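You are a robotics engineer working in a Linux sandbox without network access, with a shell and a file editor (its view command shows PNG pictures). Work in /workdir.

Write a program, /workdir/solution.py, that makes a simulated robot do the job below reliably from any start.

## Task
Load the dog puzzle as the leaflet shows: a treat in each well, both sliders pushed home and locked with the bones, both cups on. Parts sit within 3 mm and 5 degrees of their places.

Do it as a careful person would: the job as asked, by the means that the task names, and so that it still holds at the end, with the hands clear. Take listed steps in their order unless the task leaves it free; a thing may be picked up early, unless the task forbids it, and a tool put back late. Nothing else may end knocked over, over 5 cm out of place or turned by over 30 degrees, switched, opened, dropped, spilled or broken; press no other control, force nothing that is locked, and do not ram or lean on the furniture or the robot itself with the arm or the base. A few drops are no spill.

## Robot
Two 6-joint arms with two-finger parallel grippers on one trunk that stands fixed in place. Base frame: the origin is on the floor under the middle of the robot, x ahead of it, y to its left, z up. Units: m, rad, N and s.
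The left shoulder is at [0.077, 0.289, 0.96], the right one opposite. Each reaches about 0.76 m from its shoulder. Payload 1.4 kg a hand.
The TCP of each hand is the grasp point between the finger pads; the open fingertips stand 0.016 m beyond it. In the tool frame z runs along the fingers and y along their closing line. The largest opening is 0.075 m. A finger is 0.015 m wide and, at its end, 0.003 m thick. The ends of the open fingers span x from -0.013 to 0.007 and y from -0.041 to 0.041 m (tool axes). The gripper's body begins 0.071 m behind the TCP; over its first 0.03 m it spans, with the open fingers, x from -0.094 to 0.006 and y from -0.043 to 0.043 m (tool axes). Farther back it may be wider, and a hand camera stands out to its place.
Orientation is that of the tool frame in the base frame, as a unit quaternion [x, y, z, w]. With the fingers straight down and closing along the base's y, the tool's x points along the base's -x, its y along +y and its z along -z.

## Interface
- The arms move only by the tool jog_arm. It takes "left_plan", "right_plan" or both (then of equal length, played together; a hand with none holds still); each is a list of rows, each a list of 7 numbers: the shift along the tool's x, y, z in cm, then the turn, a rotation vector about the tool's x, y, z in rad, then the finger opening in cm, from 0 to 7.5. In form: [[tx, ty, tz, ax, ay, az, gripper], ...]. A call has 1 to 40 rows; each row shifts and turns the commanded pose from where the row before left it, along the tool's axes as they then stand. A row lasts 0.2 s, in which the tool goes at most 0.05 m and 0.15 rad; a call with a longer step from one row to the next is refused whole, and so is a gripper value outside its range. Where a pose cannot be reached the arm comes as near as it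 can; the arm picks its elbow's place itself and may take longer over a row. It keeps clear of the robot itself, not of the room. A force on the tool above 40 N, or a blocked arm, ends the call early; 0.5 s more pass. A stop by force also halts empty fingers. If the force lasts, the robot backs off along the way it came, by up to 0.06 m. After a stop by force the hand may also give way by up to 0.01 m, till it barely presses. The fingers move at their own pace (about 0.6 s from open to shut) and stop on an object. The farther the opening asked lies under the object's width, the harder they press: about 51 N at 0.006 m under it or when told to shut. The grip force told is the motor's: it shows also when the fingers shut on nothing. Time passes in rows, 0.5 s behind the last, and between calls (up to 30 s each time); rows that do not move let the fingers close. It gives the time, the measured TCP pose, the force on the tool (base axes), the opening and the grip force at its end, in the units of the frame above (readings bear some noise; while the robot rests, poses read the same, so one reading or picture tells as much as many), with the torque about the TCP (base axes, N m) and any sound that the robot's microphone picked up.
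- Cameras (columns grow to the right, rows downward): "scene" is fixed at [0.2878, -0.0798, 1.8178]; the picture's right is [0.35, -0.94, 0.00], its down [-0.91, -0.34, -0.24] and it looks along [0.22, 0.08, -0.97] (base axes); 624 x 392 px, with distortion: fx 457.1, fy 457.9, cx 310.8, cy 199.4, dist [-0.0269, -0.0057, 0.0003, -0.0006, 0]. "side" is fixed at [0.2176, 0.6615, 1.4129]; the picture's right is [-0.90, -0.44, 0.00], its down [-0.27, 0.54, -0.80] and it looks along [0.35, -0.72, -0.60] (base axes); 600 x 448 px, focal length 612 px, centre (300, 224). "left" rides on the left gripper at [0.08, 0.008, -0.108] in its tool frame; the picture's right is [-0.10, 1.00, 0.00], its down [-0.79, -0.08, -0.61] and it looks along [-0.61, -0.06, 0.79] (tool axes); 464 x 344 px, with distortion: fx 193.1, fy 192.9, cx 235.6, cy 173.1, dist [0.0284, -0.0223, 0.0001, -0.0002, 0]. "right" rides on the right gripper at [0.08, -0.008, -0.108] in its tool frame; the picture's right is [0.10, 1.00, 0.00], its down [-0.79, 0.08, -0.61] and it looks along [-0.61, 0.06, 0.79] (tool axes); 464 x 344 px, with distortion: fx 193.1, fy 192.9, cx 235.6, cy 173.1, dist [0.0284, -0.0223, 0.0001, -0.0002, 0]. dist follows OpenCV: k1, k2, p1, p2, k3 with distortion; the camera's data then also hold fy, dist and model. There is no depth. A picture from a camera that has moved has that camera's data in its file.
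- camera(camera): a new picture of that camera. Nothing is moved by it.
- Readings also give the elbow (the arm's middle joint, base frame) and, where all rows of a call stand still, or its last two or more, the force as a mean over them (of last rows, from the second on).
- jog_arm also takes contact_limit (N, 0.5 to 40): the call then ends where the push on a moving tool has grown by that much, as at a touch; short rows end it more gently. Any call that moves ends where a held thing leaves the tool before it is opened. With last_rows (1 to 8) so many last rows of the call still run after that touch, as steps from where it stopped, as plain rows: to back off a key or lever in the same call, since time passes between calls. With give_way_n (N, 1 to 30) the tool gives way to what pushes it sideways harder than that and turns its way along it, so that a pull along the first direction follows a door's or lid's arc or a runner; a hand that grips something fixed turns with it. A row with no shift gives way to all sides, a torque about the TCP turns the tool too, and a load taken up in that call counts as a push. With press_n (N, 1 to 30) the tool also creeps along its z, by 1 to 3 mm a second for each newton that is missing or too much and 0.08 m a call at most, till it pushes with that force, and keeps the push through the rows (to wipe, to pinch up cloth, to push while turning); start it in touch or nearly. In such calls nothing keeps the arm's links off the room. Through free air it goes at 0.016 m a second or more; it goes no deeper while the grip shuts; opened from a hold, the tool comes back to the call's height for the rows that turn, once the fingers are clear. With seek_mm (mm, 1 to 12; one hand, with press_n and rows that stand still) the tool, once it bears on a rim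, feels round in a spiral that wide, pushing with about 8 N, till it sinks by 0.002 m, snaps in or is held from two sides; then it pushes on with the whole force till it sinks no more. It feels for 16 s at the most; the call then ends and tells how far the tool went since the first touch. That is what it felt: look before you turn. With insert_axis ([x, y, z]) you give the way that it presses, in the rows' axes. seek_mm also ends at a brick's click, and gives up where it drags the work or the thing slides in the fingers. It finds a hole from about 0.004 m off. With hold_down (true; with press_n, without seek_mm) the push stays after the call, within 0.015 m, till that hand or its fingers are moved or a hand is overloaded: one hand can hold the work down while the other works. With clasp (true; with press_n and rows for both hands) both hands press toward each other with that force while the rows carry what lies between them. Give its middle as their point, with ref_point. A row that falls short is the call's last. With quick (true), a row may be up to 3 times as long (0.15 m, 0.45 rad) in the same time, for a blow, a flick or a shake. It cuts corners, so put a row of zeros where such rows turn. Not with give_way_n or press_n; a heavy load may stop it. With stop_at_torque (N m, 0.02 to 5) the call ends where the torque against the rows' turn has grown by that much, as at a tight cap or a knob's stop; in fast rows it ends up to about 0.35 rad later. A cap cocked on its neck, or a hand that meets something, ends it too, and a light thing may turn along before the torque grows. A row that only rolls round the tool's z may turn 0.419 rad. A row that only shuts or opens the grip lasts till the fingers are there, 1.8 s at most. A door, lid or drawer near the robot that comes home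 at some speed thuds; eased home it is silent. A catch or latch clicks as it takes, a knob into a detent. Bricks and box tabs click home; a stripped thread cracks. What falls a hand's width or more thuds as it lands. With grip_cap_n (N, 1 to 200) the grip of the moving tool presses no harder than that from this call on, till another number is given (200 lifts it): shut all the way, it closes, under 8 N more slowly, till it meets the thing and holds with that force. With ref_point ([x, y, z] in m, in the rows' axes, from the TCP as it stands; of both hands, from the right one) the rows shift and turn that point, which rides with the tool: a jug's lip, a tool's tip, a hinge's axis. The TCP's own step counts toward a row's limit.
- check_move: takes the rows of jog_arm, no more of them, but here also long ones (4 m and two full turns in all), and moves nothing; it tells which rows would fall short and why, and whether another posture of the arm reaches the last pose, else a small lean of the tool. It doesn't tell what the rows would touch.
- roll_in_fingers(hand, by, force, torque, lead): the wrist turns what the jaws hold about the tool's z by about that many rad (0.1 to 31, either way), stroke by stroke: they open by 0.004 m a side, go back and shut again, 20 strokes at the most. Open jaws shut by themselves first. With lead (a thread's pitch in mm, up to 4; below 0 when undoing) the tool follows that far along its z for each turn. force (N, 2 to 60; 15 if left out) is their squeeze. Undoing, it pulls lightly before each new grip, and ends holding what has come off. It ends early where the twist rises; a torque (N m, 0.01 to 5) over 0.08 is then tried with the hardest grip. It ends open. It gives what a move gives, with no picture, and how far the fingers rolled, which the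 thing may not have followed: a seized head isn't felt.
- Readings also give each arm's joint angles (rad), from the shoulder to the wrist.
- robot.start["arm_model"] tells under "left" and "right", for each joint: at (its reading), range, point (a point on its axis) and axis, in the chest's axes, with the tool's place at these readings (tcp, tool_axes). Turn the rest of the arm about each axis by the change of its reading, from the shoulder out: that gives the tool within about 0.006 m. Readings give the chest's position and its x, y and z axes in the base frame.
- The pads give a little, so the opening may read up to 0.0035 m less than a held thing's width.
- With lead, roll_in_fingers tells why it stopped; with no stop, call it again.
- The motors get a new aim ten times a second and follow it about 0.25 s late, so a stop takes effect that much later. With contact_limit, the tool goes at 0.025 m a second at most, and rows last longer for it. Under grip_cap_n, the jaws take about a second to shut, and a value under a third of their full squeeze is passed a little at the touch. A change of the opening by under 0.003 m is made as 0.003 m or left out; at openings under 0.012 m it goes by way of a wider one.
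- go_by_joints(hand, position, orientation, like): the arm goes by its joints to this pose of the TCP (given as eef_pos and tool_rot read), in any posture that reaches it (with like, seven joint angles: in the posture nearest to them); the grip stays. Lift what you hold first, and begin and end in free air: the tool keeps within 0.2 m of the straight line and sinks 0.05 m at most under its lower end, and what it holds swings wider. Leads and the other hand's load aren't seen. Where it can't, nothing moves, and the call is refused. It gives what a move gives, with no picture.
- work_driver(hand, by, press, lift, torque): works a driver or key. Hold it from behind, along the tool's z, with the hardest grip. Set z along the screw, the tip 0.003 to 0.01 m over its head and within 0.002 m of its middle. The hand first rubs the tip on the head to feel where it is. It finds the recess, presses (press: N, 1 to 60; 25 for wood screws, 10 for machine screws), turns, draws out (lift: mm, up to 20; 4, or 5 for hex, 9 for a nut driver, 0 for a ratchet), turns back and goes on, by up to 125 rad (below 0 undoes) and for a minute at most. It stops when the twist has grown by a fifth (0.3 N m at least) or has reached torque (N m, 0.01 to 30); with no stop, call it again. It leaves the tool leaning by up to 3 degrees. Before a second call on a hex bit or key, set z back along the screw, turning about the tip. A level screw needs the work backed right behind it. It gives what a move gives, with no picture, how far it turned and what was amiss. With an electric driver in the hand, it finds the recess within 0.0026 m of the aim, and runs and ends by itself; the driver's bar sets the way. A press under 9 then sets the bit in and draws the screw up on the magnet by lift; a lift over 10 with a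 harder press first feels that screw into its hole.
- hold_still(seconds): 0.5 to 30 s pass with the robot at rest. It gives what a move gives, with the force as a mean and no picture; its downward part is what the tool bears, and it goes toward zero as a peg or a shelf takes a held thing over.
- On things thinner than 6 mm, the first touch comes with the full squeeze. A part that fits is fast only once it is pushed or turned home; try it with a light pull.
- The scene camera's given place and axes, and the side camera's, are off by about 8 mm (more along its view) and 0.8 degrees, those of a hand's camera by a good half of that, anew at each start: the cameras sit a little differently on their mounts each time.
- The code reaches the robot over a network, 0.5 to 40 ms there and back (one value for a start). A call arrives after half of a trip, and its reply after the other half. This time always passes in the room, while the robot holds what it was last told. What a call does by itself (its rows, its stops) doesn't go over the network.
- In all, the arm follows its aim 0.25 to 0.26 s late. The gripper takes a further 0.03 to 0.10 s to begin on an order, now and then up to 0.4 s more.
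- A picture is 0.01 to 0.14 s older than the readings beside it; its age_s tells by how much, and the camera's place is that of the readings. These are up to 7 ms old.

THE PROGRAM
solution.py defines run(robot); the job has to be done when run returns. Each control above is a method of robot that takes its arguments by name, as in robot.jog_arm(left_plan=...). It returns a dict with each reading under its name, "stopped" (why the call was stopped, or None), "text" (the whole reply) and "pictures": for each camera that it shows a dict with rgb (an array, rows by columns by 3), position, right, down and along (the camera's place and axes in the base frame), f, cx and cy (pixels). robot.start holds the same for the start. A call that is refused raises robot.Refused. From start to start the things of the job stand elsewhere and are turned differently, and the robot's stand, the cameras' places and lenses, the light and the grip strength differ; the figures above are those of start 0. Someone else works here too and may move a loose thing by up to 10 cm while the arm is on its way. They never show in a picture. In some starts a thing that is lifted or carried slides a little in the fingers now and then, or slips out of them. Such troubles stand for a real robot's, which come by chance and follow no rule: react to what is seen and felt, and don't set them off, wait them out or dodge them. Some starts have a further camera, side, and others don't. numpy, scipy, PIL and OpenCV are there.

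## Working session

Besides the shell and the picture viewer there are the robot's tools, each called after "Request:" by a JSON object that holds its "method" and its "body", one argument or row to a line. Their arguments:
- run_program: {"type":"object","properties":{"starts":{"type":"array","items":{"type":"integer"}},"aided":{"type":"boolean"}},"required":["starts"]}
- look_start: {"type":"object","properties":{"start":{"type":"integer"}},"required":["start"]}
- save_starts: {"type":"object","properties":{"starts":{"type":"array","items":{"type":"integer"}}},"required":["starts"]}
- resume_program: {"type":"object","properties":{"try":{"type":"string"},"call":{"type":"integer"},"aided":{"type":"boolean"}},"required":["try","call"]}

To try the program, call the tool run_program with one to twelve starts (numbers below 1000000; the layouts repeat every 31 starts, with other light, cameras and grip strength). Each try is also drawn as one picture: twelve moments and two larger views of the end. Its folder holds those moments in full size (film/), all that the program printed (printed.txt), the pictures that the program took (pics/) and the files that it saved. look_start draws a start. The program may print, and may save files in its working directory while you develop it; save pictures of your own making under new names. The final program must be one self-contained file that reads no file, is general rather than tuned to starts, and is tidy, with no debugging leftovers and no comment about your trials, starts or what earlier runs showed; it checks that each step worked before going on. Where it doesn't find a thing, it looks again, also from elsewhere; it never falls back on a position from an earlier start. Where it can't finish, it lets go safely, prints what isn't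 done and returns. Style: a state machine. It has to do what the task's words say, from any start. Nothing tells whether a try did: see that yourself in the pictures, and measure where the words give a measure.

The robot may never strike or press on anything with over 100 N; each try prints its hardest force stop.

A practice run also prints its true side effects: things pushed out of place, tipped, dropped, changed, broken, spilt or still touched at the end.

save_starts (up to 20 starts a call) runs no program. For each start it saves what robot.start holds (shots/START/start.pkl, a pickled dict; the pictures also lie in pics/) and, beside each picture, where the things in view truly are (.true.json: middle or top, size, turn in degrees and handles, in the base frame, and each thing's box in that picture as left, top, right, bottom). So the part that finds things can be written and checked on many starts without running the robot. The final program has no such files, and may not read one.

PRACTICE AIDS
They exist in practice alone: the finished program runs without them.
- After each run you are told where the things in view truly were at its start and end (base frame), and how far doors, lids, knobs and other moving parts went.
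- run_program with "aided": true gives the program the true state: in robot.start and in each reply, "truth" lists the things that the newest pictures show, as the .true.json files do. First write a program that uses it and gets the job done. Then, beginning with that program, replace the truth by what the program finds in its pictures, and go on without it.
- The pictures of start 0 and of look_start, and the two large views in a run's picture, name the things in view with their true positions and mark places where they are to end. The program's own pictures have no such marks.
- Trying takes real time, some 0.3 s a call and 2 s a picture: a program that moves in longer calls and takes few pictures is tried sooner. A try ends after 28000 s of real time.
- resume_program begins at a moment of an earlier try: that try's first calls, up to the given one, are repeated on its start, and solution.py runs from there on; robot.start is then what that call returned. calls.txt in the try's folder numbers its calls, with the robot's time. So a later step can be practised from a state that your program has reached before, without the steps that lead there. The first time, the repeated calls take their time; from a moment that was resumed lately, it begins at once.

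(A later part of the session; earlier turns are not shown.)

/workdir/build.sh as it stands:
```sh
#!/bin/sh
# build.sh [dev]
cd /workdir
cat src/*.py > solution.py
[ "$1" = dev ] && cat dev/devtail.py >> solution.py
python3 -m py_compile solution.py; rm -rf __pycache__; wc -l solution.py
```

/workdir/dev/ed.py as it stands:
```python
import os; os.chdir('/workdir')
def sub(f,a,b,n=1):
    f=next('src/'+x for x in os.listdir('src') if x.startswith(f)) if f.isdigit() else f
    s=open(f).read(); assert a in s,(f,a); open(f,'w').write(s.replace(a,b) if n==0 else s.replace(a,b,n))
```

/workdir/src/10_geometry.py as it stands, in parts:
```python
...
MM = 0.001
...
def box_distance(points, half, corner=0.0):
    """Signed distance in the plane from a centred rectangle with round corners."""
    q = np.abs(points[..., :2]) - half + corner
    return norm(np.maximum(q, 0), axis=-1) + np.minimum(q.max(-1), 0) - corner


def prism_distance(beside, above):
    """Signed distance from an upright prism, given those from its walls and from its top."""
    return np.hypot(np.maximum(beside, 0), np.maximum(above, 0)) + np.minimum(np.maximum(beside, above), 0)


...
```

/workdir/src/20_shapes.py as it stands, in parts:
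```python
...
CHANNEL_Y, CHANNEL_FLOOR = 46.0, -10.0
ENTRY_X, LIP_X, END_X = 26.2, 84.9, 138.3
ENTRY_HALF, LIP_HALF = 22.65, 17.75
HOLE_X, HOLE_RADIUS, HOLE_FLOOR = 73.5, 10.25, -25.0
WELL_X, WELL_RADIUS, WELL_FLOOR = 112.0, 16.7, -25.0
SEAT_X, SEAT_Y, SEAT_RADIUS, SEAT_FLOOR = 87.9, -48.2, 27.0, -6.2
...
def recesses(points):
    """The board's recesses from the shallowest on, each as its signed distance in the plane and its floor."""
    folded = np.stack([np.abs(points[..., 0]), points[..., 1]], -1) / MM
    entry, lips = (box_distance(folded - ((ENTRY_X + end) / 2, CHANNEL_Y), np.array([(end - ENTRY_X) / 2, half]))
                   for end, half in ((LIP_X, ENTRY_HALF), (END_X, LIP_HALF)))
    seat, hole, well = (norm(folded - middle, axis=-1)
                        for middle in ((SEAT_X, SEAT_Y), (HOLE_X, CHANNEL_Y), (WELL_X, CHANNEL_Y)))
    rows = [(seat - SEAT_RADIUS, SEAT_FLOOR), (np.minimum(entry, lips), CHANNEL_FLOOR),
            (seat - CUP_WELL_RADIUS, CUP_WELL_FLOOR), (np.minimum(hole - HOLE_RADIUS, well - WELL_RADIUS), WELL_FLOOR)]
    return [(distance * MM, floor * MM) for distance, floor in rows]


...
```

```bash
cd /workdir/dev; python3 - <<'E'
from ed import *
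sub('10',"""    q = np.abs(points[..., :2]) - half + corner
    return norm(np.maximum(q, 0), axis=-1) + np.minimum(q.max(-1), 0) - corner
""","""    return prism_distance(*(np.abs(points[..., k]) - half[k] + corner for k in (0, 1))) - corner
""")
sub('20',"""    folded = np.stack([np.abs(points[..., 0]), points[..., 1]], -1) / MM
    entry, lips = (box_distance(folded - ((ENTRY_X + end) / 2, CHANNEL_Y), np.array([(end - ENTRY_X) / 2, half]))
                   for end, half in ((LIP_X, ENTRY_HALF), (END_X, LIP_HALF)))
    seat, hole, well = (norm(folded - middle, axis=-1)
                        for middle in ((SEAT_X, SEAT_Y), (HOLE_X, CHANNEL_Y), (WELL_X, CHANNEL_Y)))
""","""    x, y = np.abs(points[..., 0]) / MM, points[..., 1] / MM
    entry, lips = (prism_distance(np.maximum(ENTRY_X - x, x - end), np.abs(y - CHANNEL_Y) - half)
                   for end, half in ((LIP_X, ENTRY_HALF), (END_X, LIP_HALF)))
    seat, hole, well = (np.hypot(x - a, y - b) for a, b in ((SEAT_X, SEAT_Y), (HOLE_X, CHANNEL_Y), (WELL_X, CHANNEL_Y)))
""")
sub('10',"""    return np.hypot(np.maximum(beside, 0), np.maximum(above, 0)) + np.minimum(np.maximum(beside, above), 0)""","""    return np.sqrt(np.maximum(beside, 0) ** 2 + np.maximum(above, 0) ** 2) + np.minimum(np.maximum(beside, above), 0)""")
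E
cd /workdir/dev; (python3 p1.py $(seq 1 15) > /tmp/pa.txt &  python3 p1.py $(seq 16 30) > /tmp/pb.txt; wait); cat /tmp/pa.txt /tmp/pb.txt; cd ..; ./build.sh dev
```

```text
1: tL0(3) tL14(4) tL21(4) tR0(6)>tL0(2) sL21(4) sR0(4)>sL7(1) bR7w24(4)>bL7w24(1) bR35w24(8)>bL7w24(1) cR21(3) cR35(7)>cL0(0)  14s
2: tL0(2) tL0(2) tL7(3) tL14(3) sL14(2) sR7(4)>sL7(1) bL21w24(3) bR42w24(9)>bL7w24(1) cL28(4) cR21(5)>cL0(1)  11s
3: tR21(4) tL21(4) tL14(5) tR7(8)>tL14(3) sL21(4) sR0(4)>sL0(1) bR7w24(4)>bL0w24(1) bR21w24(6)>bL14w24(1) cR21(3) cR35(8)>cL0(1)  11s
4: tL14(3) tL7(4) tL0(4) tL21(5) sL21(3) sR7(4)>sL0(1) bR28w24(4) bR7w24(5)>bL0w24(1) cR21(5)>cL0(1) cR28(6)>cL7(1)  10s
5: tL7(3) tL14(3) tL21(5) tL14(5) sL14(2) sR7(4)>sL7(1) bR7w24(4)>bL7w24(1) bR21w24(7)>bL14w24(2) cR28(5) cR42(9)>cL0(1)  12s
6: tL0(2) tR14(3) tL14(3) tL21(4) sR21(3) sR0(4)>sL0(1) bR21w24(3) bR35w24(8)>bL0w24(1) cR14(5)>cL0(1) cR28(5)  10s
7: tL14(3) tL0(4) tL21(4) tL28(8) sR0(4)>sL0(1) sL21(4) bR7w24(4)>bL0w24(1) bR35w24(8)>bL0w24(2) cR21(3) cR28(7)>cL21(2)  12s
8: tL0(2) tR14(3) tL21(4) tR21(5) sR0(4)>sL7(1) sR7(5)>sL14(2) bR0w24(4)>bL7w24(1) bR35w24(7) cR14(2) cR21(5)>cL0(1)  9s
9: tR7(3) tR21(4) tR0(6)>tL0(2) tR7(6)>tL7(2) sR0(4)>sL7(1) sR28(4) bR0w24(4)>bL7w24(1) bR28w24(6) cR14(2) cR35(7)  11s
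10: tL0(2) tL0(2) tL7(3) tL14(3) sL14(2) sR7(4)>sL7(1) bL21w24(3) bR42w24(11)>bL7w24(1) cL28(5) cR21(6)>cL0(1)  11s
11: tL7(4) tL21(4) tL21(5) tR0(6)>tL14(3) sL21(4) sR0(4)>sL7(1) bR0w24(5)>bL7w24(1) bR35w45(11)>bL14w24(2) cR21(4) cR35(7)>cL0(1)  12s
12: tL14(3) tL21(4) tR0(5)>tL0(2) tR0(8)>tL14(4) sL21(3) sR0(4)>sL7(1) bR7w24(5)>bL7w24(1) bR21w24(6)>bL14w24(2) cR21(4) cR35(7)>cL0(0)  13s
13: tL7(3) tL21(4) tR0(5)>tL0(2) tL28(6) sL21(4) sR0(4)>sL7(1) bR7w24(4)>bL7w24(1) bR35w45(12)>bL14w24(2) cR21(3) cR28(6)>cL0(1)  13s
14: tR21(5) tR7(5)>tL0(2) tR7(7)>tL14(4) tL28(9) sR7(6)>sL21(3) sR14(8)>sL28(4) bR14w24(6)>bL21w24(2) bR48w24(15)>bL28w24(5) cR28(4) cR28(7)>cL0(1)  14s
15: tR0(2) tR7(4) tR7(6)>tL14(3) tR7(10)>tL28(7) sR7(1) sR28(5) bR7w24(1) bR28w24(11)>bL28w24(5) cR21(2) cR21(6)>cL14(2)  9s
16: tL14(3) tL7(3) tL14(4) tL21(5) sL14(2) sR7(5)>sL7(2) bL21w24(4) bR42w45(13)>bL14w24(1) cR28(5) cR28(6)>cL0(1)  12s
17: tL0(2) tL7(3) tL0(2) tL14(4) sL14(2) sR7(4)>sL0(1) bL21w24(3) bR48w34(14)>bL0w24(1) cL28(4) cR21(5)>cL0(1)  11s
18: tL0(3) tL7(3) tL14(3) tL7(5) sL14(5) sR0(9)>sL7(1) bL21w46(9) bR42w24(18)>bL7w24(1) cR42(11)>cL0(1) cR35(18)>cL0(1)  11s
19: tL14(3) tL21(4) tL21(4) tR7(7)>tL14(4) sL21(4) sR0(4)>sL7(1) bR7w24(4)>bL7w24(1) bR42w29(12)>bL14w24(2) cR21(3) cR28(6)>cL0(1)  11s
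20: tL21(4) tR21(5) tR7(5)>tL0(2) tR0(9)>tL21(4) sR14(5)>sL7(1) sL28(5) bR14w24(5)>bL7w24(1) bR28w24(8)>bL14w24(2) cR35(7) cR48(11)>cL0(1)  14s
21: tL7(3) tL14(3) tL14(3) tL21(4) sL14(2) sR7(4)>sL0(1) bR7w24(4)>bL0w24(1) bR42w24(9)>bL7w24(1) cR21(4) cR35(7)>cL0(1)  12s
22: tL14(3) tR21(4) tR21(6) tL21(6) sR21(2) sR21(3) bR21w24(2) bR48w24(11)>bL0w24(2) cR21(5)>cL0(1) cR28(6)>cL0(1)  11s
23: tR14(3) tR28(6) tR0(7)>tL0(2) tR7(8)>tL7(3) sR0(4)>sL7(1) sL28(5) bR0w24(4)>bL7w24(1) bR42w24(11)>bL21w24(3) cR21(2) cR21(6)>cL0(1)  11s
24: tL0(3) tL14(3) tR21(4) tL21(6) sR21(4) sL28(4) bR21w24(4) bR42w45(13)>bL0w24(2) cR21(5)>cL0(1) cR28(7)>cL14(2)  11s
25: tR21(4) tL7(4) tL14(5) tL28(6) sL21(4) sR0(4)>sL7(1) bR7w24(4)>bL7w24(1) bR42w29(11)>bL14w24(1) cR21(3) cR28(6)>cL0(0)  11s
26: tR7(3) tR14(4) tL21(4) tR0(5)>tL0(2) sR21(4) sR7(5)>sL14(2) bR28w24(5) bR54w24(14)>bL14w24(2) cR28(4) cR28(6)>cL0(1)  11s
27: tR14(3) tL21(5) tR7(6)>tL7(3) tR28(8) sR0(4)>sL7(1) sR7(5)>sL14(2) bR0w24(4)>bL7w24(1) bR14w24(6)>bL21w24(3) cR14(2) cR21(5)>cL0(1)  13s
28: tL0(3) tL14(3) tL21(4) tR7(6)>tL7(3) sL21(4) sR0(4)>sL0(1) bR7w24(4)>bL0w24(1) bR21w24(6)>bL0w24(1) cR28(4) cR35(8)  12s
29: tL14(3) tL21(4) tL21(5) tL28(6) sL21(4) sR0(4)>sL7(1) bR7w24(4)>bL7w24(1) bR35w45(11)>bL14w24(2) cR21(3) cR28(6)>cL0(1)  11s
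30: tR7(3) tR21(4) tR0(5)>tL0(2) tR0(6)>tL7(3) sR0(4)>sL14(2) sR28(4) bR28w24(5) bR35w45(11)>bL14w24(1) cR14(2) cR14(5)>cL0(1)  11s
1966 solution.py
```

Request:
{"method": "run_program", "body": {
  "starts": [27,4],
  "aided": true
}}

```text
start 27: the program ran to its end; ended at 677 s after 303 calls; force stops 0; side effects: none; picture: runs/009_start27/film.png
truly, at the start (base frame, m): dog puzzle board middle [0.49, 0.135, 0.757], turned -90.0 degrees; liver treat middle [0.412, -0.114, 0.75], turned 157.0 degrees; liver treat middle [0.431, -0.154, 0.75], turned -90.0 degrees; liver treat middle [0.431, -0.206, 0.75], turned -90.0 degrees; liver treat middle [0.405, -0.277, 0.75], turned -176.0 degrees; puzzle slider middle [0.499, -0.112, 0.757], turned -90.0 degrees; puzzle cup middle [0.571, -0.12, 0.766], turned -90.0 degrees; locking bone middle [0.487, -0.18, 0.765], turned -90.0 degrees; puzzle slider middle [0.499, -0.248, 0.757], turned -90.0 degrees; puzzle cup middle [0.571, -0.24, 0.766], turned -90.0 degrees; locking bone middle [0.56, -0.18, 0.765], turned -90.0 degrees; puzzle parts tray middle [0.505, -0.18, 0.746], turned -90.0 degrees
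truly, at the end (base frame, m): dog puzzle board middle [0.49, 0.135, 0.757], turned -90.0 degrees; liver treat middle [0.441, 0.223, 0.766], turned 147.0 degrees; liver treat middle [0.442, 0.047, 0.766], turned -18.0 degrees; liver treat middle [0.536, 0.247, 0.755], turned -110.0 degrees; liver treat middle [0.537, 0.022, 0.755], turned -101.0 degrees; puzzle slider middle [0.499, -0.112, 0.757], turned -90.0 degrees; puzzle cup middle [0.571, -0.12, 0.766], turned -90.0 degrees; locking bone middle [0.487, -0.18, 0.765], turned -90.0 degrees; puzzle slider middle [0.279, -0.204, 0.753], turned -41.0 degrees; puzzle cup middle [0.571, -0.24, 0.766], turned -90.0 degrees; locking bone middle [0.56, -0.18, 0.765], turned -90.0 degrees; small yellow t-shirt middle [0.562, 0.491, 0.774], its own corners (two of the hem, then the upper outer ends) [[0.562, 0.422, 0.742], [0.562, 0.479, 0.741], [0.656, 0.52, 0.741], [0.48, 0.432, 0.745]], the middle of its top edge [0.567, 0.582, 0.741], 21% lying open; puzzle parts tray middle [0.505, -0.18, 0.746], turned -90.0 degrees
lift ended early: the fingers are empty
Not done: left slider, right slider, left bone, right bone, left cup, right cup
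END cpu 112s clock 677.3 calls 303 pics 102

start 4: the program ran to its end; ended at 1048 s after 500 calls; force stops 0; side effects: none; picture: runs/009_start4/film.png
truly, at the start (base frame, m): dog puzzle board middle [0.422, 0.229, 0.757], turned 168.0 degrees; liver treat middle [0.407, 0.009, 0.75], turned 79.0 degrees; liver treat middle [0.448, -0.02, 0.75], turned 58.0 degrees; liver treat middle [0.428, -0.121, 0.75], turned -110.0 degrees; liver treat middle [0.374, -0.065, 0.746], turned 28.0 degrees; puzzle slider middle [0.499, -0.012, 0.757], turned -90.0 degrees; puzzle cup middle [0.571, -0.02, 0.766], turned -90.0 degrees; locking bone middle [0.487, -0.08, 0.765], turned -90.0 degrees; puzzle slider middle [0.499, -0.148, 0.757], turned -90.0 degrees; puzzle cup middle [0.571, -0.14, 0.766], turned -90.0 degrees; locking bone middle [0.56, -0.08, 0.765], turned -90.0 degrees; puzzle parts tray middle [0.505, -0.08, 0.746], turned -90.0 degrees
truly, at the end (base frame, m): dog puzzle board middle [0.422, 0.229, 0.757], turned 168.0 degrees; liver treat middle [0.304, 0.208, 0.755], turned -11.0 degrees; liver treat middle [0.346, 0.294, 0.766], turned 26.0 degrees; liver treat middle [0.525, 0.16, 0.755], turned -11.0 degrees; liver treat middle [0.517, 0.259, 0.766], turned 27.0 degrees; puzzle slider middle [0.302, 0.206, 0.777], turned 168.0 degrees; puzzle cup middle [0.571, -0.02, 0.766], turned -90.0 degrees; locking bone middle [0.481, -0.087, 0.755], turned -138.0 degrees; puzzle slider middle [0.524, 0.161, 0.777], turned -12.0 degrees; puzzle cup middle [0.571, -0.14, 0.766], turned -90.0 degrees; locking bone middle [0.547, -0.071, 0.755], turned -112.0 degrees; small yellow t-shirt middle [0.562, 0.591, 0.774],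 its own corners (two of the hem, then the upper outer ends) [[0.562, 0.522, 0.742], [0.562, 0.579, 0.741], [0.656, 0.62, 0.741], [0.48, 0.532, 0.745]], the middle of its top edge [0.567, 0.682, 0.741], 21% lying open
grasp ended early: the fingers did not close on the bone
grasp ended early: the bone is not between the fingers
Not done: left bone, right bone, left cup, right cup
END cpu 115s clock 1047.7 calls 500 pics 165
```

```bash
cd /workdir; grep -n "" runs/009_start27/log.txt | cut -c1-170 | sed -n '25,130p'
```

```text
25:    pic 25 board 599 0.96 jump 0.18deg 0.6mm
26:[2] call 26 t=62 SURVEY
27:    move l to [281.4 432.8 957.2] err [-1.9 -0.7 -1.1] 0.41deg F [-0.4, 0.5, 0.4] op 74.9
28:    board [486.3 138.1] -89.7 tray [ 505. -180.] s(497,-109)0.98 s(498,-245)0.96 b(558,-176)0.81 b(486,-178)0.80 c(569,-238)0.67 c(569,-118)0.65 t(430,-154)0.86 t(410,
29:[3] call 28 t=67 CHOOSE
30:    plan 3.5 right treat [ 429.6 -153.6  744. ] tilt 14 yaw -30 w 23 
31:[4] call 28 t=67 APPROACH
32:    move r to [ 425.5 -151.2  829.6] err [0.3 0.3 0.4] 0.52deg F [-1.0, -1.4, -0.3] op 74.9
33:    pic 29 no board
34:    track slider [ 496.8 -108.8] ok 109 m0.69 n1 [ 1.9 -0.5  0. ] tilt 0.0
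35:    track slider [ 498.4 -244.8] ok 76 m0.63 n1 [ 0.  -2.2  0. ] tilt 0.0
36:    track bone [ 557.6 -176. ] ok 76 m0.50 n4 [ 1.3 -2.2  0. ] tilt 0.0
37:    track bone [ 485.6 -177.6] ok 100 m0.57 n1 [ 0.8 -0.7  0. ] tilt 0.0
38:    track treat [ 429.6 -153.6] ok 63 m0.73 n1 [ 1.6  1.  -0. ] tilt 0.0
39:    track treat [ 410.4 -112. ] ok 70 m0.63 n1 [ 1.4  0.4 -0. ] tilt 0.0
40:    track treat [ 429.6 -204.8] ok 60 m0.78 n1 [ 1.8 -0.3 -0. ] tilt 0.0
41:    track treat [ 404.  -276.8] ok 56 m0.74 n1 [ 1.  -0.8  0. ] tilt 0.0
42:    plan 3.1 right treat [ 431.2 -152.6  744. ] tilt 14 yaw -30 w 23 
43:[5] call 30 t=74 GRASP
44:    grip 39.0 -> 39.0 F 0.1
45:    move r to [ 427.1 -150.2  763.5] err [0.7 0.9 0.6] 0.40deg F [0.6, -0.2, 0.5] op 39.0
46:    pic 32 no board
47:    track treat [ 431.2 -152.6] ok 57 m0.49 n12 [1.1 0.4 0. ] tilt 0.0
48:    grip 0.0 -> 21.1 F 7.3
49:[6] call 34 t=81 LIFT
50:    move r to [ 427.5 -151.1  824. ] err [-0.2 -2.  -2.5] 0.25deg F [0.2, 0.1, 0.2] op 21.1
51:    pic 35 no board
52:    held 42 m0.58 n1 [ 0.2  0.4 -0.  -0.3  0.1 -0.2]
53:[7] call 36 t=84 CARRY
54:    move r to [434.7  46.7 820.8] err [ 0.2 -0.4  1.3] 0.29deg F [-1.5, -1.4, -0.2] op 21.1
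55:    pic 37 board 442 0.92 jump 0.10deg 0.7mm
56:    held 47 m0.65 n1 [-0.1 -2.5  0.   0.6 -0.3 -0.2]
57:    to right treat in cup well
58:[8] call 38 t=89 INSERT
59:    move r to [435.3  47.5 786.7] err [ 0.2 -0.3  1.5] 0.30deg F [-0.9, -1.6, -0.1] op 21.1
60:    pic 39 board 289 0.87 jump 0.17deg 0.3mm
61:    held 44 m0.63 n1 [-0.2 -2.3  0.   0.2  0.1 -1. ] off [-0.8 -2.1  0.4  0.2  0.5  2.5]
62:    move r to [436.1  48.  785.9] err [ 1.1 -0.5 -0.3] 0.34deg F [-0.6, -0.4, -0.5] op 21.1
63:    move r to [435.4  48.3 786.1] err [ 0.6 -0.6 -1.5] 0.24deg F [1.6, 1.1, 0.1] op 21.1
64:    move r to [435.4  48.5 786.9] err [-1.4 -1.6 -2. ] 0.34deg F [1.7, 3.0, -0.9] op 21.1
65:    pic 43 board 243 0.84 jump 0.18deg 0.7mm
66:    held 48 m0.64 n1 [ 0.   0.5  0.   0.3  0.2 -0.2] off [ 0.5  0.8  0.  -2.9  2.5 -1.1]
67:    move r to [436.6  48.3 785.8] err [ 1.9 -0.3  2.4] 0.44deg F [-1.0, -0.3, -0.7] op 21.1
68:    move r to [435.4  48.4 784.4] err [-0.1 -0.9 -2. ] 0.09deg F [2.8, 3.8, -0.7] op 21.1
69:    move r to [436.2  48.9 786.4] err [-0.1 -0.1 -0.5] 0.27deg F [-7.0, -5.8, 0.0] op 21.1
70:    pic 47 board 263 0.81 jump 0.10deg 0.8mm
71:    held 47 m0.65 n1 [-0.  -0.2 -0.   0.1 -0.1 -0.3] off [ 0.  -0.   0.   0.1  0.7  1.1]
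72:    move r to [436.7  48.4 785.6] err [ 0.7 -1.3 -0.9] 0.29deg F [-2.1, -1.4, -0.4] op 21.1
73:    move r to [436.3  49.2 786.1] err [ 0.1 -0.1 -0.5] 0.27deg F [-7.3, -7.5, 0.3] op 21.1
74:[9] call 50 t=103 RELEASE
75:    grip 29.0 -> 29.3 F 0.1
76:    move r to [436.5  48.9 822.7] err [ 0.3 -1.2 -4.5] 0.36deg F [0.4, -0.2, 0.1] op 29.3
77:[10] call 52 t=106 CHOOSE
78:[11] call 52 t=106 INSPECT
79:    move r to [436.8  47.7 822.8] err [-0.7 -0.7 -4.6] 0.23deg F [0.8, 0.3, -0.4] op 29.3
80:    move r to [455.4   4.7 831.8] err [0.4 0.5 1.1] 0.37deg F [1.7, 0.4, -0.7] op 74.9
81:    pic 54 board 309 0.96 jump 0.11deg 0.9mm
82:    inslot right treat in cup well m0.79 [ 0.  -0.   0.   2.3 -1.4 -0. ] seats True slant 5
83:[12] call 55 t=113 CENTRE
84:    move r to [433.2  44.  819.6] err [-0.4 -0.5  0.7] 0.23deg F [0.8, 0.9, 0.3] op 74.9
85:    pic 56 board 470 0.85 jump 0.06deg 0.5mm
86:    grip 0.0 -> 0.0 F 0.1
87:    move r to [433.2  44.  792.4] err [0.6 0.3 3.1] 0.35deg F [1.3, -0.2, 0.1] op 0.0
88:    move r to [433.2  44.  784.4] err [1.2 0.6 5.5] 0.41deg F [-0.5, -0.9, 2.5] op 0.0
89:    move r to [435.2  47.4 784.4] err [1.3 0.7 5.2] 0.61deg F [0.2, 1.2, 1.1] op 0.0
90:    move r to [436.5  48.  822.6] err [-0.4 -0.5 -2.8] 0.38deg F [-0.3, -0.6, 0.5] op 0.0
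91:[13] call 62 t=130 INSPECT
92:    move r to [454.1   2.4 831.8] err [-0.2  0.7  0.7] 0.43deg F [-2.2, -1.4, 0.0] op 74.9
93:    pic 63 board 315 0.98 jump 0.23deg 0.9mm
94:    inslot right treat in cup well m0.83 [ 0.  -0.   0.   0.6  0.1 -0. ] seats True slant 4
95:[14] call 64 t=135 CHOOSE
96:    plan 4.9 left treat [ 411.8 -111.6  744. ] tilt 21 yaw -0 w 23 
97:[15] call 64 t=135 APPROACH
98:    move r to [ 285.4 -434.1  959.4] err [ 0.8 -0.4 -0.1] 0.24deg F [-0.5, 0.4, -1.0] op 74.9
99:    move l to [ 406.  -111.6  829.6] err [ 0.6 -0.2  1. ] 0.36deg F [-1.5, 1.5, -0.5] op 74.9
100:    pic 66 board 285 0.85 jump 0.18deg 1.7mm
101:    track slider [ 498.7 -109.3] ok 115 m0.78 n1 [-1.8  0.3 -0. ] tilt 0.0
102:    track bone [ 486.4 -178.3] ok 76 m0.71 n1 [-1.9  0.8 -0. ] tilt 0.0
103:    track treat [ 411.8 -111.6] ok 69 m0.84 n1 [-0.9 -0.   0. ] tilt 0.0
104:    track treat [ 431.4 -205.1] ok 63 m0.78 n1 [-0.9  0.1  0. ] tilt 0.0
105:    plan 4.2 left treat [ 410.9 -111.7  744. ] tilt 21 yaw -0 w 23 
106:[16] call 67 t=148 GRASP
107:    grip 39.0 -> 39.0 F 0.2
108:    move l to [ 405.2 -111.7  763.4] err [ 1.3 -0.2  1.8] 0.37deg F [3.3, -4.4, 0.3] op 39.0
109:    pic 69 board 132 0.68 jump 0.07deg 1.8mm
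110:    track treat [ 410.9 -111.7] ok 68 m0.67 n1 [ 1.3 -0.4  0. ] tilt 0.0
111:    grip 0.0 -> 21.1 F 7.0
112:[17] call 71 t=155 LIFT
113:    move l to [ 403.4 -113.5  822.8] err [-2.  -0.1 -2.7] 0.42deg F [-3.2, 6.6, -0.5] op 21.1
114:    pic 72 board 307 0.86 jump 0.26deg 3.2mm
115:    held 47 m0.66 n3 [ 0.2 -1.1 -0.   2.8  0.1 -0.9]
116:[18] call 73 t=157 CARRY
117:    move l to [316.2 -15.7 819.7] err [-0.8 -0.1 -1.1] 0.33deg F [1.4, -1.1, -0.4] op 21.1
118:    pic 74 board 224 0.79 jump 0.39deg 1.3mm
119:    held 43 m0.62 n1 [-0.1 -1.2  0.  -0.   0.1  0.3]
120:    track treat [362.5 -77.5] NO 34 m0.21 n12 [0. 0. 0.] tilt 0.0
121:    to [320. -20. 740.]
122:[19] call 75 t=162 SET_DOWN
123:    move l to [316.2 -15.7 765.1] err [ 0.1 -0.7  0.1] 0.22deg F [0.1, -0.3, 0.6] op 21.1
124:    move l to [316.2 -15.7 754.1] err [-0.4 -0.6  3.1] 0.40deg F [-1.7, 0.4, 2.1] op 21.1
125:[20] call 77 t=166 RELEASE
126:    grip 29.0 -> 29.3 F 0.1
127:    move l to [316.4 -16.9 822.9] err [ 0.6  0.1 -0.7] 0.23deg F [1.1, -1.4, 0.0] op 29.3
128:[21] call 79 t=170 CHOOSE
129:    plan 1.9 left treat [320.3 -21.4 740. ] tilt 0 yaw -50 w 23 
130:[22] call 79 t=170 APPROACH
```

```bash
cd /workdir; grep -n -B42 -A14 "ended early" runs/009_start27/log.txt | cut -c1-170
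```

```text
255-    pic 143 board 376 0.90 jump 0.06deg 0.6mm
256-    held 36 m0.57 n1 [-0.2 -0.4  0.   0.1  0.  -0.3] off [ 0.2 -0.3 -0.1  0.8  0.1 -0.7]
257-[44] call 144 t=281 RELEASE
258-    grip 29.0 -> 28.9 F 0.1
259-    move l to [530.8 250.6 822.4] err [0.4 0.2 0.3] 0.06deg F [-3.8, 0.9, -0.9] op 28.9
260-[45] call 146 t=284 CHOOSE
261-[46] call 146 t=284 INSPECT
262-    move l to [524.3 203.8 823.8] err [-0.3  0.8  1.3] 0.32deg F [1.8, -0.1, -0.8] op 74.9
263-    pic 147 board 399 0.88 jump 0.39deg 1.4mm
264-    inslot left treat in channel well m0.71 [-0.  -0.   0.   0.3 -0.4 -0. ] seats True slant 6
265-[47] call 148 t=288 CHOOSE
266-    plan 4.2 left treat [338.9  -1.4 740. ] tilt 21 yaw -50 w 23 
267-[48] call 148 t=288 APPROACH
268-    move l to [335.2   2.9 829.6] err [ 0.1 -0.9  1.4] 0.28deg F [0.6, 0.0, -1.0] op 74.9
269-    pic 149 board 276 0.85 jump 0.13deg 0.5mm
270-    track treat [338.9  -1.4] NO 40 m0.12 n12 [0. 0. 0.] tilt 0.0
271-[49] call 150 t=294 SURVEY
272-    move l to [278.1 432.5 953.4] err [ 0.8 -0.3  1.3] 0.35deg F [-1.1, -0.9, -1.7] op 74.9
273-    board [487.2 139. ] -89.8 tray [ 505. -180.] s(497,-109)0.97 s(497,-245)0.96 b(558,-176)0.81 b(486,-178)0.79 c(569,-238)0.67 c(569,-118)0.65 t(406,-275)0.74 t(735
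274-[50] call 152 t=301 CHOOSE
275-    plan 8.0 right treat [ 405.6 -275.2  744. ] tilt 28 yaw 90 w 23 
276-[51] call 152 t=301 APPROACH
277-    move r to [ 405.6 -281.9  829.4] err [ 1.4 -1.1  0.8] 0.31deg F [0.0, 1.3, -0.2] op 74.9
278-    pic 153 board 289 0.61 jump 0.21deg 0.5mm
279-    track slider [ 496.8 -244.8] ok 127 m0.57 n1 [0.5 2.9 0. ] tilt 0.0
280-    track treat [ 405.6 -275.2] ok 67 m0.73 n1 [-2.6  4.6  0. ] tilt 0.0
281-    plan 7.0 right treat [ 403.  -270.6  744. ] tilt 28 yaw 90 w 23 
282-[52] call 154 t=311 GRASP
283-    grip 39.0 -> 39.0 F 0.1
284-    move r to [ 403.  -277.3  763.1] err [-0.9  0.1  0.7] 0.17deg F [-2.3, -0.6, 0.6] op 39.0
285-    pic 156 no board
286-    track treat [ 403.  -270.6] ok 69 m0.63 n7 [ 0.7 -0.2  1.7] tilt 3.2
287-    move r to [ 404.1 -278.4  763.4] err [-0.5 -0.8 -0.4] 0.50deg F [-2.0, 0.0, -0.4] op 39.0
288-    pic 158 no board
289-    track treat [ 403.6 -270.8] ok 60 m0.51 n10 [-1.2  2.3 -1.7] tilt 0.0
290-    move r to [ 402.4 -275.2  762.1] err [ 0.1 -0.3  0.1] 0.25deg F [3.5, -1.1, -1.8] op 39.0
291-    pic 160 no board
292-    track treat [ 402.4 -268.5] ok 61 m0.50 n5 [ 0.7 -1.6 -0. ] tilt 0.0
293-    grip 0.0 -> 25.0 F 4.4
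294-[53] call 162 t=327 LIFT
295-    move r to [ 402.4 -274.8  824.4] err [0.8 0.2 0.3] 0.31deg F [0.2, 0.0, -0.6] op 0.0
296-    pic 163 board 125 0.82 jump 0.13deg 0.1mm
297:lift ended early: the fingers are empty
298-[54] call 164 t=329 RECOVER
299-[55] call 164 t=329 SURVEY
300-    move r to [ 283.4 -431.8  957.5] err [-0.1  0.   0.6] 0.17deg F [-2.7, 1.8, -1.8] op 0.0
301-    board [487.2 139. ] -89.8 tray [ 505. -180.] s(497,-109)0.97 s(498,-245)0.96 b(558,-176)0.81 b(486,-178)0.81 c(570,-238)0.67 c(569,-118)0.65 t(409,-277)0.79 t(735
302-[56] call 166 t=335 CHOOSE
303-    plan 12.7 right treat [ 408.8 -276.8  744. ] tilt 28 yaw 90 w 23 
304-[57] call 166 t=335 APPROACH
305-    move r to [ 408.8 -283.5  829.4] err [-0.1  0.4  0.3] 0.13deg F [-0.1, -0.4, 1.3] op 74.9
306-    pic 167 board 282 0.60 jump 0.22deg 0.5mm
307-    track slider [ 498.4 -244.8] ok 124 m0.56 n1 [-0.4  3.3  0. ] tilt 0.0
308-    track treat [ 408.8 -276.8] ok 67 m0.76 n2 [-1.  6.  0.] tilt 0.0
309-    plan 9.1 right treat [ 407.8 -270.8  744. ] tilt 28 yaw -0 w 23 
310-[58] call 168 t=345 APPROACH
311-    move r to [ 401.1 -270.8  829.4] err [-1.1 -0.5 -0.6] 0.47deg F [0.6, 0.2, 0.0] op 74.9
```

```bash
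cd /workdir; cat > dev/lg.sh <<'E'
#!/bin/sh
# lg.sh run from to : log between state numbers, without moves unless 4th arg
f=$(ls -d /workdir/runs/$1*|head -1)/log.txt
awk -v a=$2 -v b=$3 '/^\[[0-9]+\]/{n=substr($1,2)+0} n>=a&&n<=b' $f | ( [ -n "$4" ] && cat || grep -v "^    move" ) | sed 's/^    / /; s/  */ /g; s/\[ /[/g; s/ \]/]/g' | cut -c1-200
E
chmod +x dev/lg.sh; dev/lg.sh 009_start27 72 200 | grep -v "track \(bone\|cup\)" | head -90
```

```text
[72] call 215 t=428 CHOOSE
[73] call 215 t=428 INSPECT
 pic 216 board 379 0.92 jump 0.06deg 0.5mm
 inslot right treat in channel well m0.71 [-0. 0. -0. -1.7 -6.6 -0.] seats True slant 6
[74] call 217 t=434 CENTRE
 pic 218 board 286 0.87 jump 0.33deg 0.7mm
 grip 0.0 -> 0.0 F 18.3
[75] call 224 t=451 INSPECT
 pic 225 board 357 0.89 jump 0.13deg 0.6mm
 inslot right treat in channel well m0.70 [-0. -0. 0. 1.2 0.9 -0.] seats True slant 4
[76] call 226 t=455 CHOOSE
 plan 4.2 right slider [497.3 -244.8 744.] tilt 0 yaw -30 w 17 
[77] call 226 t=455 APPROACH
 pic 229 no board
 track slider [497.3 -244.8] ok 143 m0.74 n1 [-0.9 0.7 0.] tilt 0.0
 plan 3.6 right slider [496.3 -244.1 744.] tilt 0 yaw -30 w 17 
[78] call 230 t=470 GRASP
 grip 32.8 -> 31.6 F 0.1
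 pic 232 no board
 track slider [496.3 -244.1] ok 119 m0.55 n1 [1.4 -1. 0.] tilt 0.0
 pic 234 no board
 track slider [497.7 -245.1] ok 123 m0.56 n1 [-1. 0.2 0.] tilt 0.0
 grip 0.0 -> 16.8 F 34.8
[79] call 236 t=479 LIFT
 pic 237 no board
 held 131 m0.62 n1 [0.2 -0.5 0.5 -0.1 0.2 -1.3]
[80] call 238 t=481 CARRY
 pic 239 board 132 0.91 jump 0.19deg 0.7mm
 held 117 m0.51 n1 [-0.4 0.4 0.1 -0.8 -0.5 0.5]
 track slider [321.3 -1.2] ok 93 m0.38 n12 [1.9 1.7 0.] tilt 0.0
 to [320. -20. 740.]
[81] call 240 t=488 CARRY
 pic 242 no board
 held 126 m0.52 n1 [-0.6 -0.2 -0.6 0.3 -0.1 -0.7]
 track slider [323.2 0.5] NO 0 m0.00 n12 [0. 0. 0.] tilt 0.0
 track slider [347.5 -82.5] ok 88 m0.33 n12 [1.7 1.2 -0.] tilt 0.0
 to [340. -100. 740.]
[82] call 243 t=493 CARRY
 pic 244 no board
 held 128 m0.66 n1 [0.1 -2.8 0.4 0.3 0.1 1.]
 track slider [349.2 -81.3] NO 4 m0.00 n12 [0. 0. 0.] tilt 0.0
 track slider [285. -141.2] ok 102 m0.41 n12 [1.1 1.6 -0.] tilt 0.0
 track treat [322.5 -153.7] ok 31 m0.30 n12 [1.3 3.5 -0.] tilt 0.0
 to [280. -160. 740.]
[83] call 245 t=496 CARRY
 pic 247 board 241 0.90 jump 0.15deg 0.4mm
 held 127 m0.60 n1 [-0.3 0.7 -0.4 -0.7 0.3 1.]
 track slider [496.8 -108.8] ok 56 m0.49 n12 [0.5 0.7 0.] tilt 0.0
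 track slider [349.2 -81.3] NO 0 m0.00 n12 [0. 0. 0.] tilt 0.0
 track treat [323.8 -150.2] NO 24 m0.02 n12 [0. 0. 0.] tilt 0.0
 track slider [440. -120.] ok 94 m0.36 n12 [1.6 -0. 0.] tilt 0.0
 to [420. -120. 744.]
[84] call 248 t=504 CARRY
 pic 250 board 202 0.62 jump 0.14deg 1.2mm
 held 128 m0.67 n1 [0.5 -0. 0.2 1.2 0.1 -1.5]
 track slider [323.2 0.5] NO 0 m0.00 n12 [0. 0. 0.] tilt 0.0
 track slider [325. 86.3] ok 91 m0.36 n12 [-1. 2.6 -0.] tilt 0.0
 track treat [362.5 82.5] ok 38 m0.31 n12 [-2. 1.1 0.] tilt 0.0
 to [340. 80. 740.]
[85] call 251 t=516 CARRY
 pic 252 no board
 held 126 m0.52 n1 [-0.5 1.6 -0.1 -0.9 -0.5 0.5]
 track slider [323.2 0.5] NO 14 m0.01 n12 [0. 0. 0.] tilt 0.0
 track slider [349.2 -81.3] NO 15 m0.00 n12 [0. 0. 0.] tilt 0.0
 track slider [286.1 -139.6] NO 0 m0.00 n12 [0. 0. 0.] tilt 0.0
 track treat [323.8 -150.2] NO 27 m0.03 n12 [0. 0. 0.] tilt 0.0
 track slider [282.5 -43.7] ok 77 m0.31 n12 [1.3 2.4 0.] tilt 0.0
 to [280. -60. 740.]
[86] call 253 t=523 CARRY
 pic 255 board 443 0.87 jump 0.21deg 0.6mm
 held 132 m0.68 n1 [0.6 -1.8 0.5 0.9 0.3 -0.4]
 track slider [323.2 0.5] NO 0 m0.00 n12 [0. 0. 0.] tilt 0.0
 track slider [324. 88.8] NO 27 m0.03 n12 [0. 0. 0.] tilt 0.0
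 track treat [360.5 83.6] ok 33 m0.33 n12 [-3.4 4.9 -0.] tilt 0.0
 track slider [353.8 57.5] ok 90 m0.33 n12 [0.4 2.4 0.] tilt 0.0
 to [360. 40. 740.]
[87] call 256 t=530 CARRY
 pic 258 board 253 0.81 jump 0.33deg 0.7mm
 held 126 m0.57 n1 [-0.5 2.1 -0.4 -0.8 -0.4 -0.]
 track slider [323.2 0.5] NO 0 m0.00 n12 [0. 0. 0.] tilt 0.0
 track slider [324. 88.8] NO 7 m0.00 n12 [0. 0. 0.] tilt 0.0
 track treat [357.1 88.4] NO 17 m0.10 n12 [0. 0. 0.] tilt 0.0
 track slider [283.8 -41.4] NO 0 m0.00 n12 [0. 0. 0.] tilt 0.0
 track slider [354.2 59.9] NO 8 m0.00 n12 [0. 0. 0.] tilt 0.0
 track slider [277.5 57.5] ok 84 m0.38 n12 [0.6 1.5 0.] tilt 0.0
 to [280. 40. 740.]
[88] call 259 t=537 CARRY
 pic 261 no board
 held 118 m0.52 n1 [-0.1 0.8 -0.3 0.3 0.2 -0.8]
 track slider [323.2 0.5] NO 0 m0.00 n12 [0. 0. 0.] tilt 0.0
```

```bash
cd /workdir; grep -n "GRASP\|ended early\|inslot\|plan " runs/009_start4/log.txt | cut -c1-150 | tail -42
```

```text
144:    inslot left treat in cup well m0.90 [ 0.  -0.   0.   1.5  0.1 -0. ] seats True slant 6
146:    plan 4.3 left treat [406.7  13.1 744. ] tilt 0 yaw 0 w 23 
153:    plan 4.2 left treat [405.5  12.7 744. ] tilt 0 yaw -0 w 23 
154:[25] call 90 t=172 GRASP
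189:    inslot right treat in channel well m0.55 [ 0.  -0.   0.  -0.4 -1.7 -0. ] seats True slant 6
191:    plan 4.9 left treat [ 429.1 -118.2  744. ] tilt 21 yaw -50 w 23 
198:    plan 4.4 left treat [ 426.5 -118.5  744. ] tilt 21 yaw -50 w 23 
199:[34] call 112 t=207 GRASP
247:    inslot left treat in channel well m0.90 [-0.   0.  -0.   1.9  3.3 -0. ] seats True slant 7
259:    inslot left treat in channel well m0.51 [-0.   0.  -0.  -2.   0.9 -0. ] seats True slant 5
271:    inslot left treat in channel well m0.57 [-0.   0.  -0.  -2.1  0.8 -0. ] seats True slant 6
283:    inslot left treat in channel well m0.46 [ 0.  -0.   0.  -2.6  0.1 -0. ] seats True slant 6
295:    inslot left treat in channel well m0.86 [-0.   0.   0.  -3.3  0.3 -0. ] seats True slant 6
307:    inslot left treat in channel well m0.82 [-0.   0.   0.  -2.9  0.1 -0. ] seats True slant 6
309:    plan 2.4 left slider [497.1  -7.  744. ] tilt 7 yaw 81 w 17 
317:    plan 1.9 left slider [497.1  -6.5 744. ] tilt 7 yaw 81 w 17 
318:[53] call 191 t=366 GRASP
381:    inslot right slider m0.87 [  0.5   1.9  -0.2 -58.2   0.7  -1.4] seats True slant 11
394:    inslot right slider m0.91 [ 0.3  1.  -0.2  0.8  0.9  1.4] seats True slant 25
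396:    plan 4.2 right slider [ 496.7 -143.6  744. ] tilt 7 yaw -29 w 17 
405:    plan 3.9 right slider [ 499.6 -142.6  744. ] tilt 7 yaw -29 w 17 
406:[67] call 243 t=454 GRASP
449:    plan 1.2 left slider [359.2  38.5 740. ] tilt 0 yaw -30 w 17 
458:    plan 1.2 left slider [361.2  38.4 744.9] tilt 7 yaw -33 w 17 
459:[76] call 265 t=503 GRASP
515:    plan 0.6 left slider [356.8  42.2 740. ] tilt 0 yaw -0 w 17 
524:    plan 0.8 left slider [360.3  39.6 740. ] tilt 0 yaw 0 w 17 
525:[86] call 298 t=557 GRASP
673:    plan 0.4 left slider [279.6 -79.6 740. ] tilt 0 yaw -80 w 17 
682:    plan 0.4 left slider [279.2 -80.2 740. ] tilt 0 yaw -80 w 17 
683:[106] call 361 t=681 GRASP
730:    inslot left slider m0.90 [-0.3  1.5  0.1 54.7  0.5 -1.3] seats True slant 37
743:    inslot left slider m0.84 [ 3.8  0.1  0.2 -0.4 -0.   1.7] seats False slant 25
746:    inslot left slider m0.72 [ 1.2  0.2 -0.9 -0.4 -0.2 -0.9] seats True slant 32
748:    plan 4.6 right bone [559.3 -73.5 744. ] tilt 28 yaw 1 w 24 
758:    plan 3.9 right bone [558.6 -74.9 744. ] tilt 28 yaw 0 w 24 
759:[117] call 407 t=768 GRASP
779:grasp ended early: the fingers did not close on the bone
787:    plan 4.6 right bone [485.6 -75.2 744. ] tilt 28 yaw 0 w 24 
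794:    plan 4.5 right bone [487.9 -75.  744. ] tilt 28 yaw 1 w 24 
795:[122] call 429 t=812 GRASP
800:grasp ended early: the bone is not between the fingers
```

```bash
cd /workdir; dev/lg.sh 009_start4 115 124 m | head -80;  dev/lg.sh 009_start4 0 2 | head -20; tail -4 runs/009_start4/log.txt | cut -c1-500
```

```text
[115] call 404 t=755 CHOOSE
 plan 4.6 right bone [559.3 -73.5 744.] tilt 28 yaw 1 w 24 
[116] call 404 t=755 APPROACH
 move l to [279.8 434.3 955.8] err [-2.3 -2.7 0.6] 0.21deg F [1.2, 0.2, 0.1] op 74.9
 move r to [552.6 -73.6 832.] err [1.3 -1. 1.6] 0.31deg F [-5.9, -2.0, 0.5] op 74.9
 pic 406 no board
 track bone [486.6 -74.7] ok 95 m0.84 n1 [-0.4 -0.9 -0.1] tilt 0.0
 track bone [559.3 -73.5] ok 152 m0.73 n1 [-0.6 -1.4 -0.] tilt 0.0
 track cup [569.2 -13.] ok 159 m0.64 n1 [1.4 -1.7 0.] tilt 0.0
 track cup [572.3 -133.7] ok 167 m0.68 n1 [-1. -0.8 -0.] tilt 0.0
 track treat [630.5 -93.5] ok 34 m0.30 n12 [2.3 -0.7 -0.] tilt 0.0
 plan 3.9 right bone [558.6 -74.9 744.] tilt 28 yaw 0 w 24 
[117] call 407 t=768 GRASP
 grip 40.0 -> 39.9 F 0.1
 move r to [551.9 -74.9 792.5] err [3.9 1.2 10.2] 1.13deg F [0.2, 0.0, 3.1] op 39.9
 pic 409 no board
 track bone [558.6 -74.9] ok 122 m0.54 n8 [4.8 1.9 0.1] tilt 0.0
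 move r to [556.7 -73.1 791.6] err [4.7 1.2 10.3] 1.33deg F [-4.9, -2.0, 3.8] op 39.9
 move r to [554.7 -73.9 789.6] err [6.6 2. 10.3] 1.66deg F [0.2, 0.7, 5.5] op 39.9
 move r to [552.7 -74.6 787.6] err [8. 3.2 12.7] 2.04deg F [3.2, 1.5, 4.6] op 39.9
 pic 413 no board
 track bone [563.4 -73.1] ok 126 m0.53 n7 [1.6 2.3 -0.1] tilt 0.0
 move r to [558.4 -70.6 791.5] err [4.8 -0.1 9.2] 1.16deg F [-3.1, -1.2, 3.4] op 39.9
 move r to [556.4 -70.5 789.5] err [6.1 1.4 10.2] 1.54deg F [-2.9, -0.8, 5.2] op 39.9
 move r to [554.4 -71.4 787.5] err [8.2 2.2 12.6] 2.11deg F [-0.1, 0.6, 6.7] op 39.9
 pic 417 no board
 track bone [565. -70.8] ok 141 m0.58 n7 [-1.3 1.5 -0.9] tilt 5.5
 move r to [561.6 -68.7 791.] err [3.8 0.3 9.5] 0.89deg F [0.7, 1.1, 6.9] op 39.9
 move r to [559.6 -68.8 789.] err [5.2 1. 10.9] 1.38deg F [-4.9, -3.4, 4.8] op 39.9
 move r to [557.6 -69.3 787.] err [7. 1.5 13.7] 2.14deg F [2.1, -0.2, 6.0] op 39.9
 grip 0.0 -> 0.0 F 4.7
 grip 40.0 -> 39.9 F 0.1
grasp ended early: the fingers did not close on the bone
[118] call 423 t=794 RECOVER
 move r to [564.3 -66.4 825.4] err [-8.7 0.3 -18.5] 2.60deg F [-7.5, -3.4, -0.3] op 39.9
[119] call 424 t=796 SURVEY
 move r to [555.6 -66.2 825.5] err [-2.1 0.3 -4.] 0.87deg F [-5.8, -3.3, 0.0] op 39.9
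 move r to [286.6 -440.2 958.2] err [0.6 3.2 -3.9] 0.93deg F [0.3, 0.8, -0.5] op 39.9
 board [418.6 232.1] 168.8 tray [505. -75.] b(486,-75)0.78 c(572,-133)0.66 c(570,-11)0.65 t(726,-66)0.67 t(735,53)0.66
[120] call 427 t=804 CHOOSE
 plan 4.6 right bone [485.6 -75.2 744.] tilt 28 yaw 0 w 24 
[121] call 427 t=804 APPROACH
 move r to [478.9 -75.2 832.] err [-4.9 -1.1 -10.7] 1.61deg F [-1.6, -1.6, -0.9] op 74.9
 pic 428 no board
 track bone [485.6 -75.2] ok 143 m0.61 n1 [2.3 0.2 0.] tilt 0.0
 track cup [572. -132.8] ok 82 m0.62 n1 [2.2 -1.9 0.] tilt 0.0
 track cup [570.4 -11.2] ok 69 m0.47 n12 [3.2 -1.9 0.] tilt 0.0
 plan 4.5 right bone [487.9 -75. 744.] tilt 28 yaw 1 w 24 
[122] call 429 t=812 GRASP
 grip 40.0 -> 40.3 F 0.2
 move r to [481.2 -75.1 792.6] err [-7.1 -4.6 -9.] 2.02deg F [0.5, 0.0, 3.2] op 39.9
 pic 431 no board
 track bone [487.9 -75.] NO 74 m0.15 n12 [0. 0. 0.] tilt 0.0
grasp ended early: the bone is not between the fingers
[123] call 432 t=818 RECOVER
 move r to [474.1 -79.7 825.6] err [-1.1 -1.7 -6.9] 1.01deg F [0.7, -0.2, -1.1] op 40.3
[124] call 433 t=821 SURVEY
 move r to [473. -81.4 826.1] err [-0.7 -0.4 -4.4] 0.40deg F [1.6, 0.3, 0.1] op 40.3
 move r to [287.4 -438.8 958.2] err [1.7 0.3 0.] 0.40deg F [0.6, 0.4, -0.3] op 40.3
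 board [418.6 232.1] 168.8 tray [505. -75.] c(572,-133)0.66 c(570,-11)0.65 t(726,-64)0.67 t(735,53)0.66
[0] call 0 t=0 SURVEY
[1] call 5 t=9 CALIBRATE
 pic 6 board 680 0.92 jump 4.29deg 16.4mm BOARD MOVED 6
 pic 8 board 452 0.92 jump 0.51deg 2.6mm
 pic 10 board 720 0.94 jump 0.23deg 1.8mm
 pic 12 board 498 0.94 jump 0.54deg 1.2mm
 pic 14 board 181 0.85 jump 0.07deg 0.3mm
 pic 17 board 464 0.97 jump 2.76deg 20.8mm
 pic 19 board 558 0.96 jump 0.23deg 2.8mm
 pic 21 board 421 0.95 jump 0.23deg 1.2mm
 pic 23 board 581 0.93 jump 0.74deg 2.3mm
 pic 25 board 453 0.99 jump 0.26deg 0.8mm
[2] call 26 t=61 SURVEY
 board [417.2 233.4] 169.0 tray [505. -75.] s(498,-142)0.98 s(497,-6)0.97 b(486,-75)0.78 b(558,-74)0.78 c(570,-13)0.65 c(572,-133)0.65 t(428,-115)0.87 t(372,-61)0.83 t(406,14)0.82 t(444,-16)0.82 t(726
Not done: left bone, right bone, left cup, right cup
left [[12.5, 5.3, -9.2, 43.6, 20.5, -30.2], [-0.0, 0.0, 0.0, -0.0, 0.0, 0.0], [0.0, 8.7, 15.2, 17.5, 23.0, 0.0], [2.4, 0.8, 0.1, 0.9, 0.4, 0.5], [-1.8, -13.9, 0.2, 4.0, 4.2, -4.2], [-5.8, -8.2, -3.8, -0.8, 5.4, -10.7]] [ 2.9 -1.4  1.2  0.6  1.5  2.1  2.2  6.5  3.2  4.2  2.3  2.2]
right [[9.3, -6.3, -16.1, -32.2, -15.3, 14.8], [0.0, 0.0, 0.0, -0.0, 0.0, -0.0], [0.0, 15.8, 36.9, 4.7, 9.9, 0.0], [2.4, 0.8, 0.6, 0.6, 1.3, 0.6], [-1.3, -10.2, 0.2, -6.4, -3.6, -2.0], [-3.9, 0.4, -0.2, -0.6, 2.7, 3.3]] [-3.6 -1.5 10.3 -4.8 -3.2  0.4  2.9  7.6  6.5  2.3  3.4  3.6]
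END cpu 115s clock 1047.7 calls 500 pics 165
```

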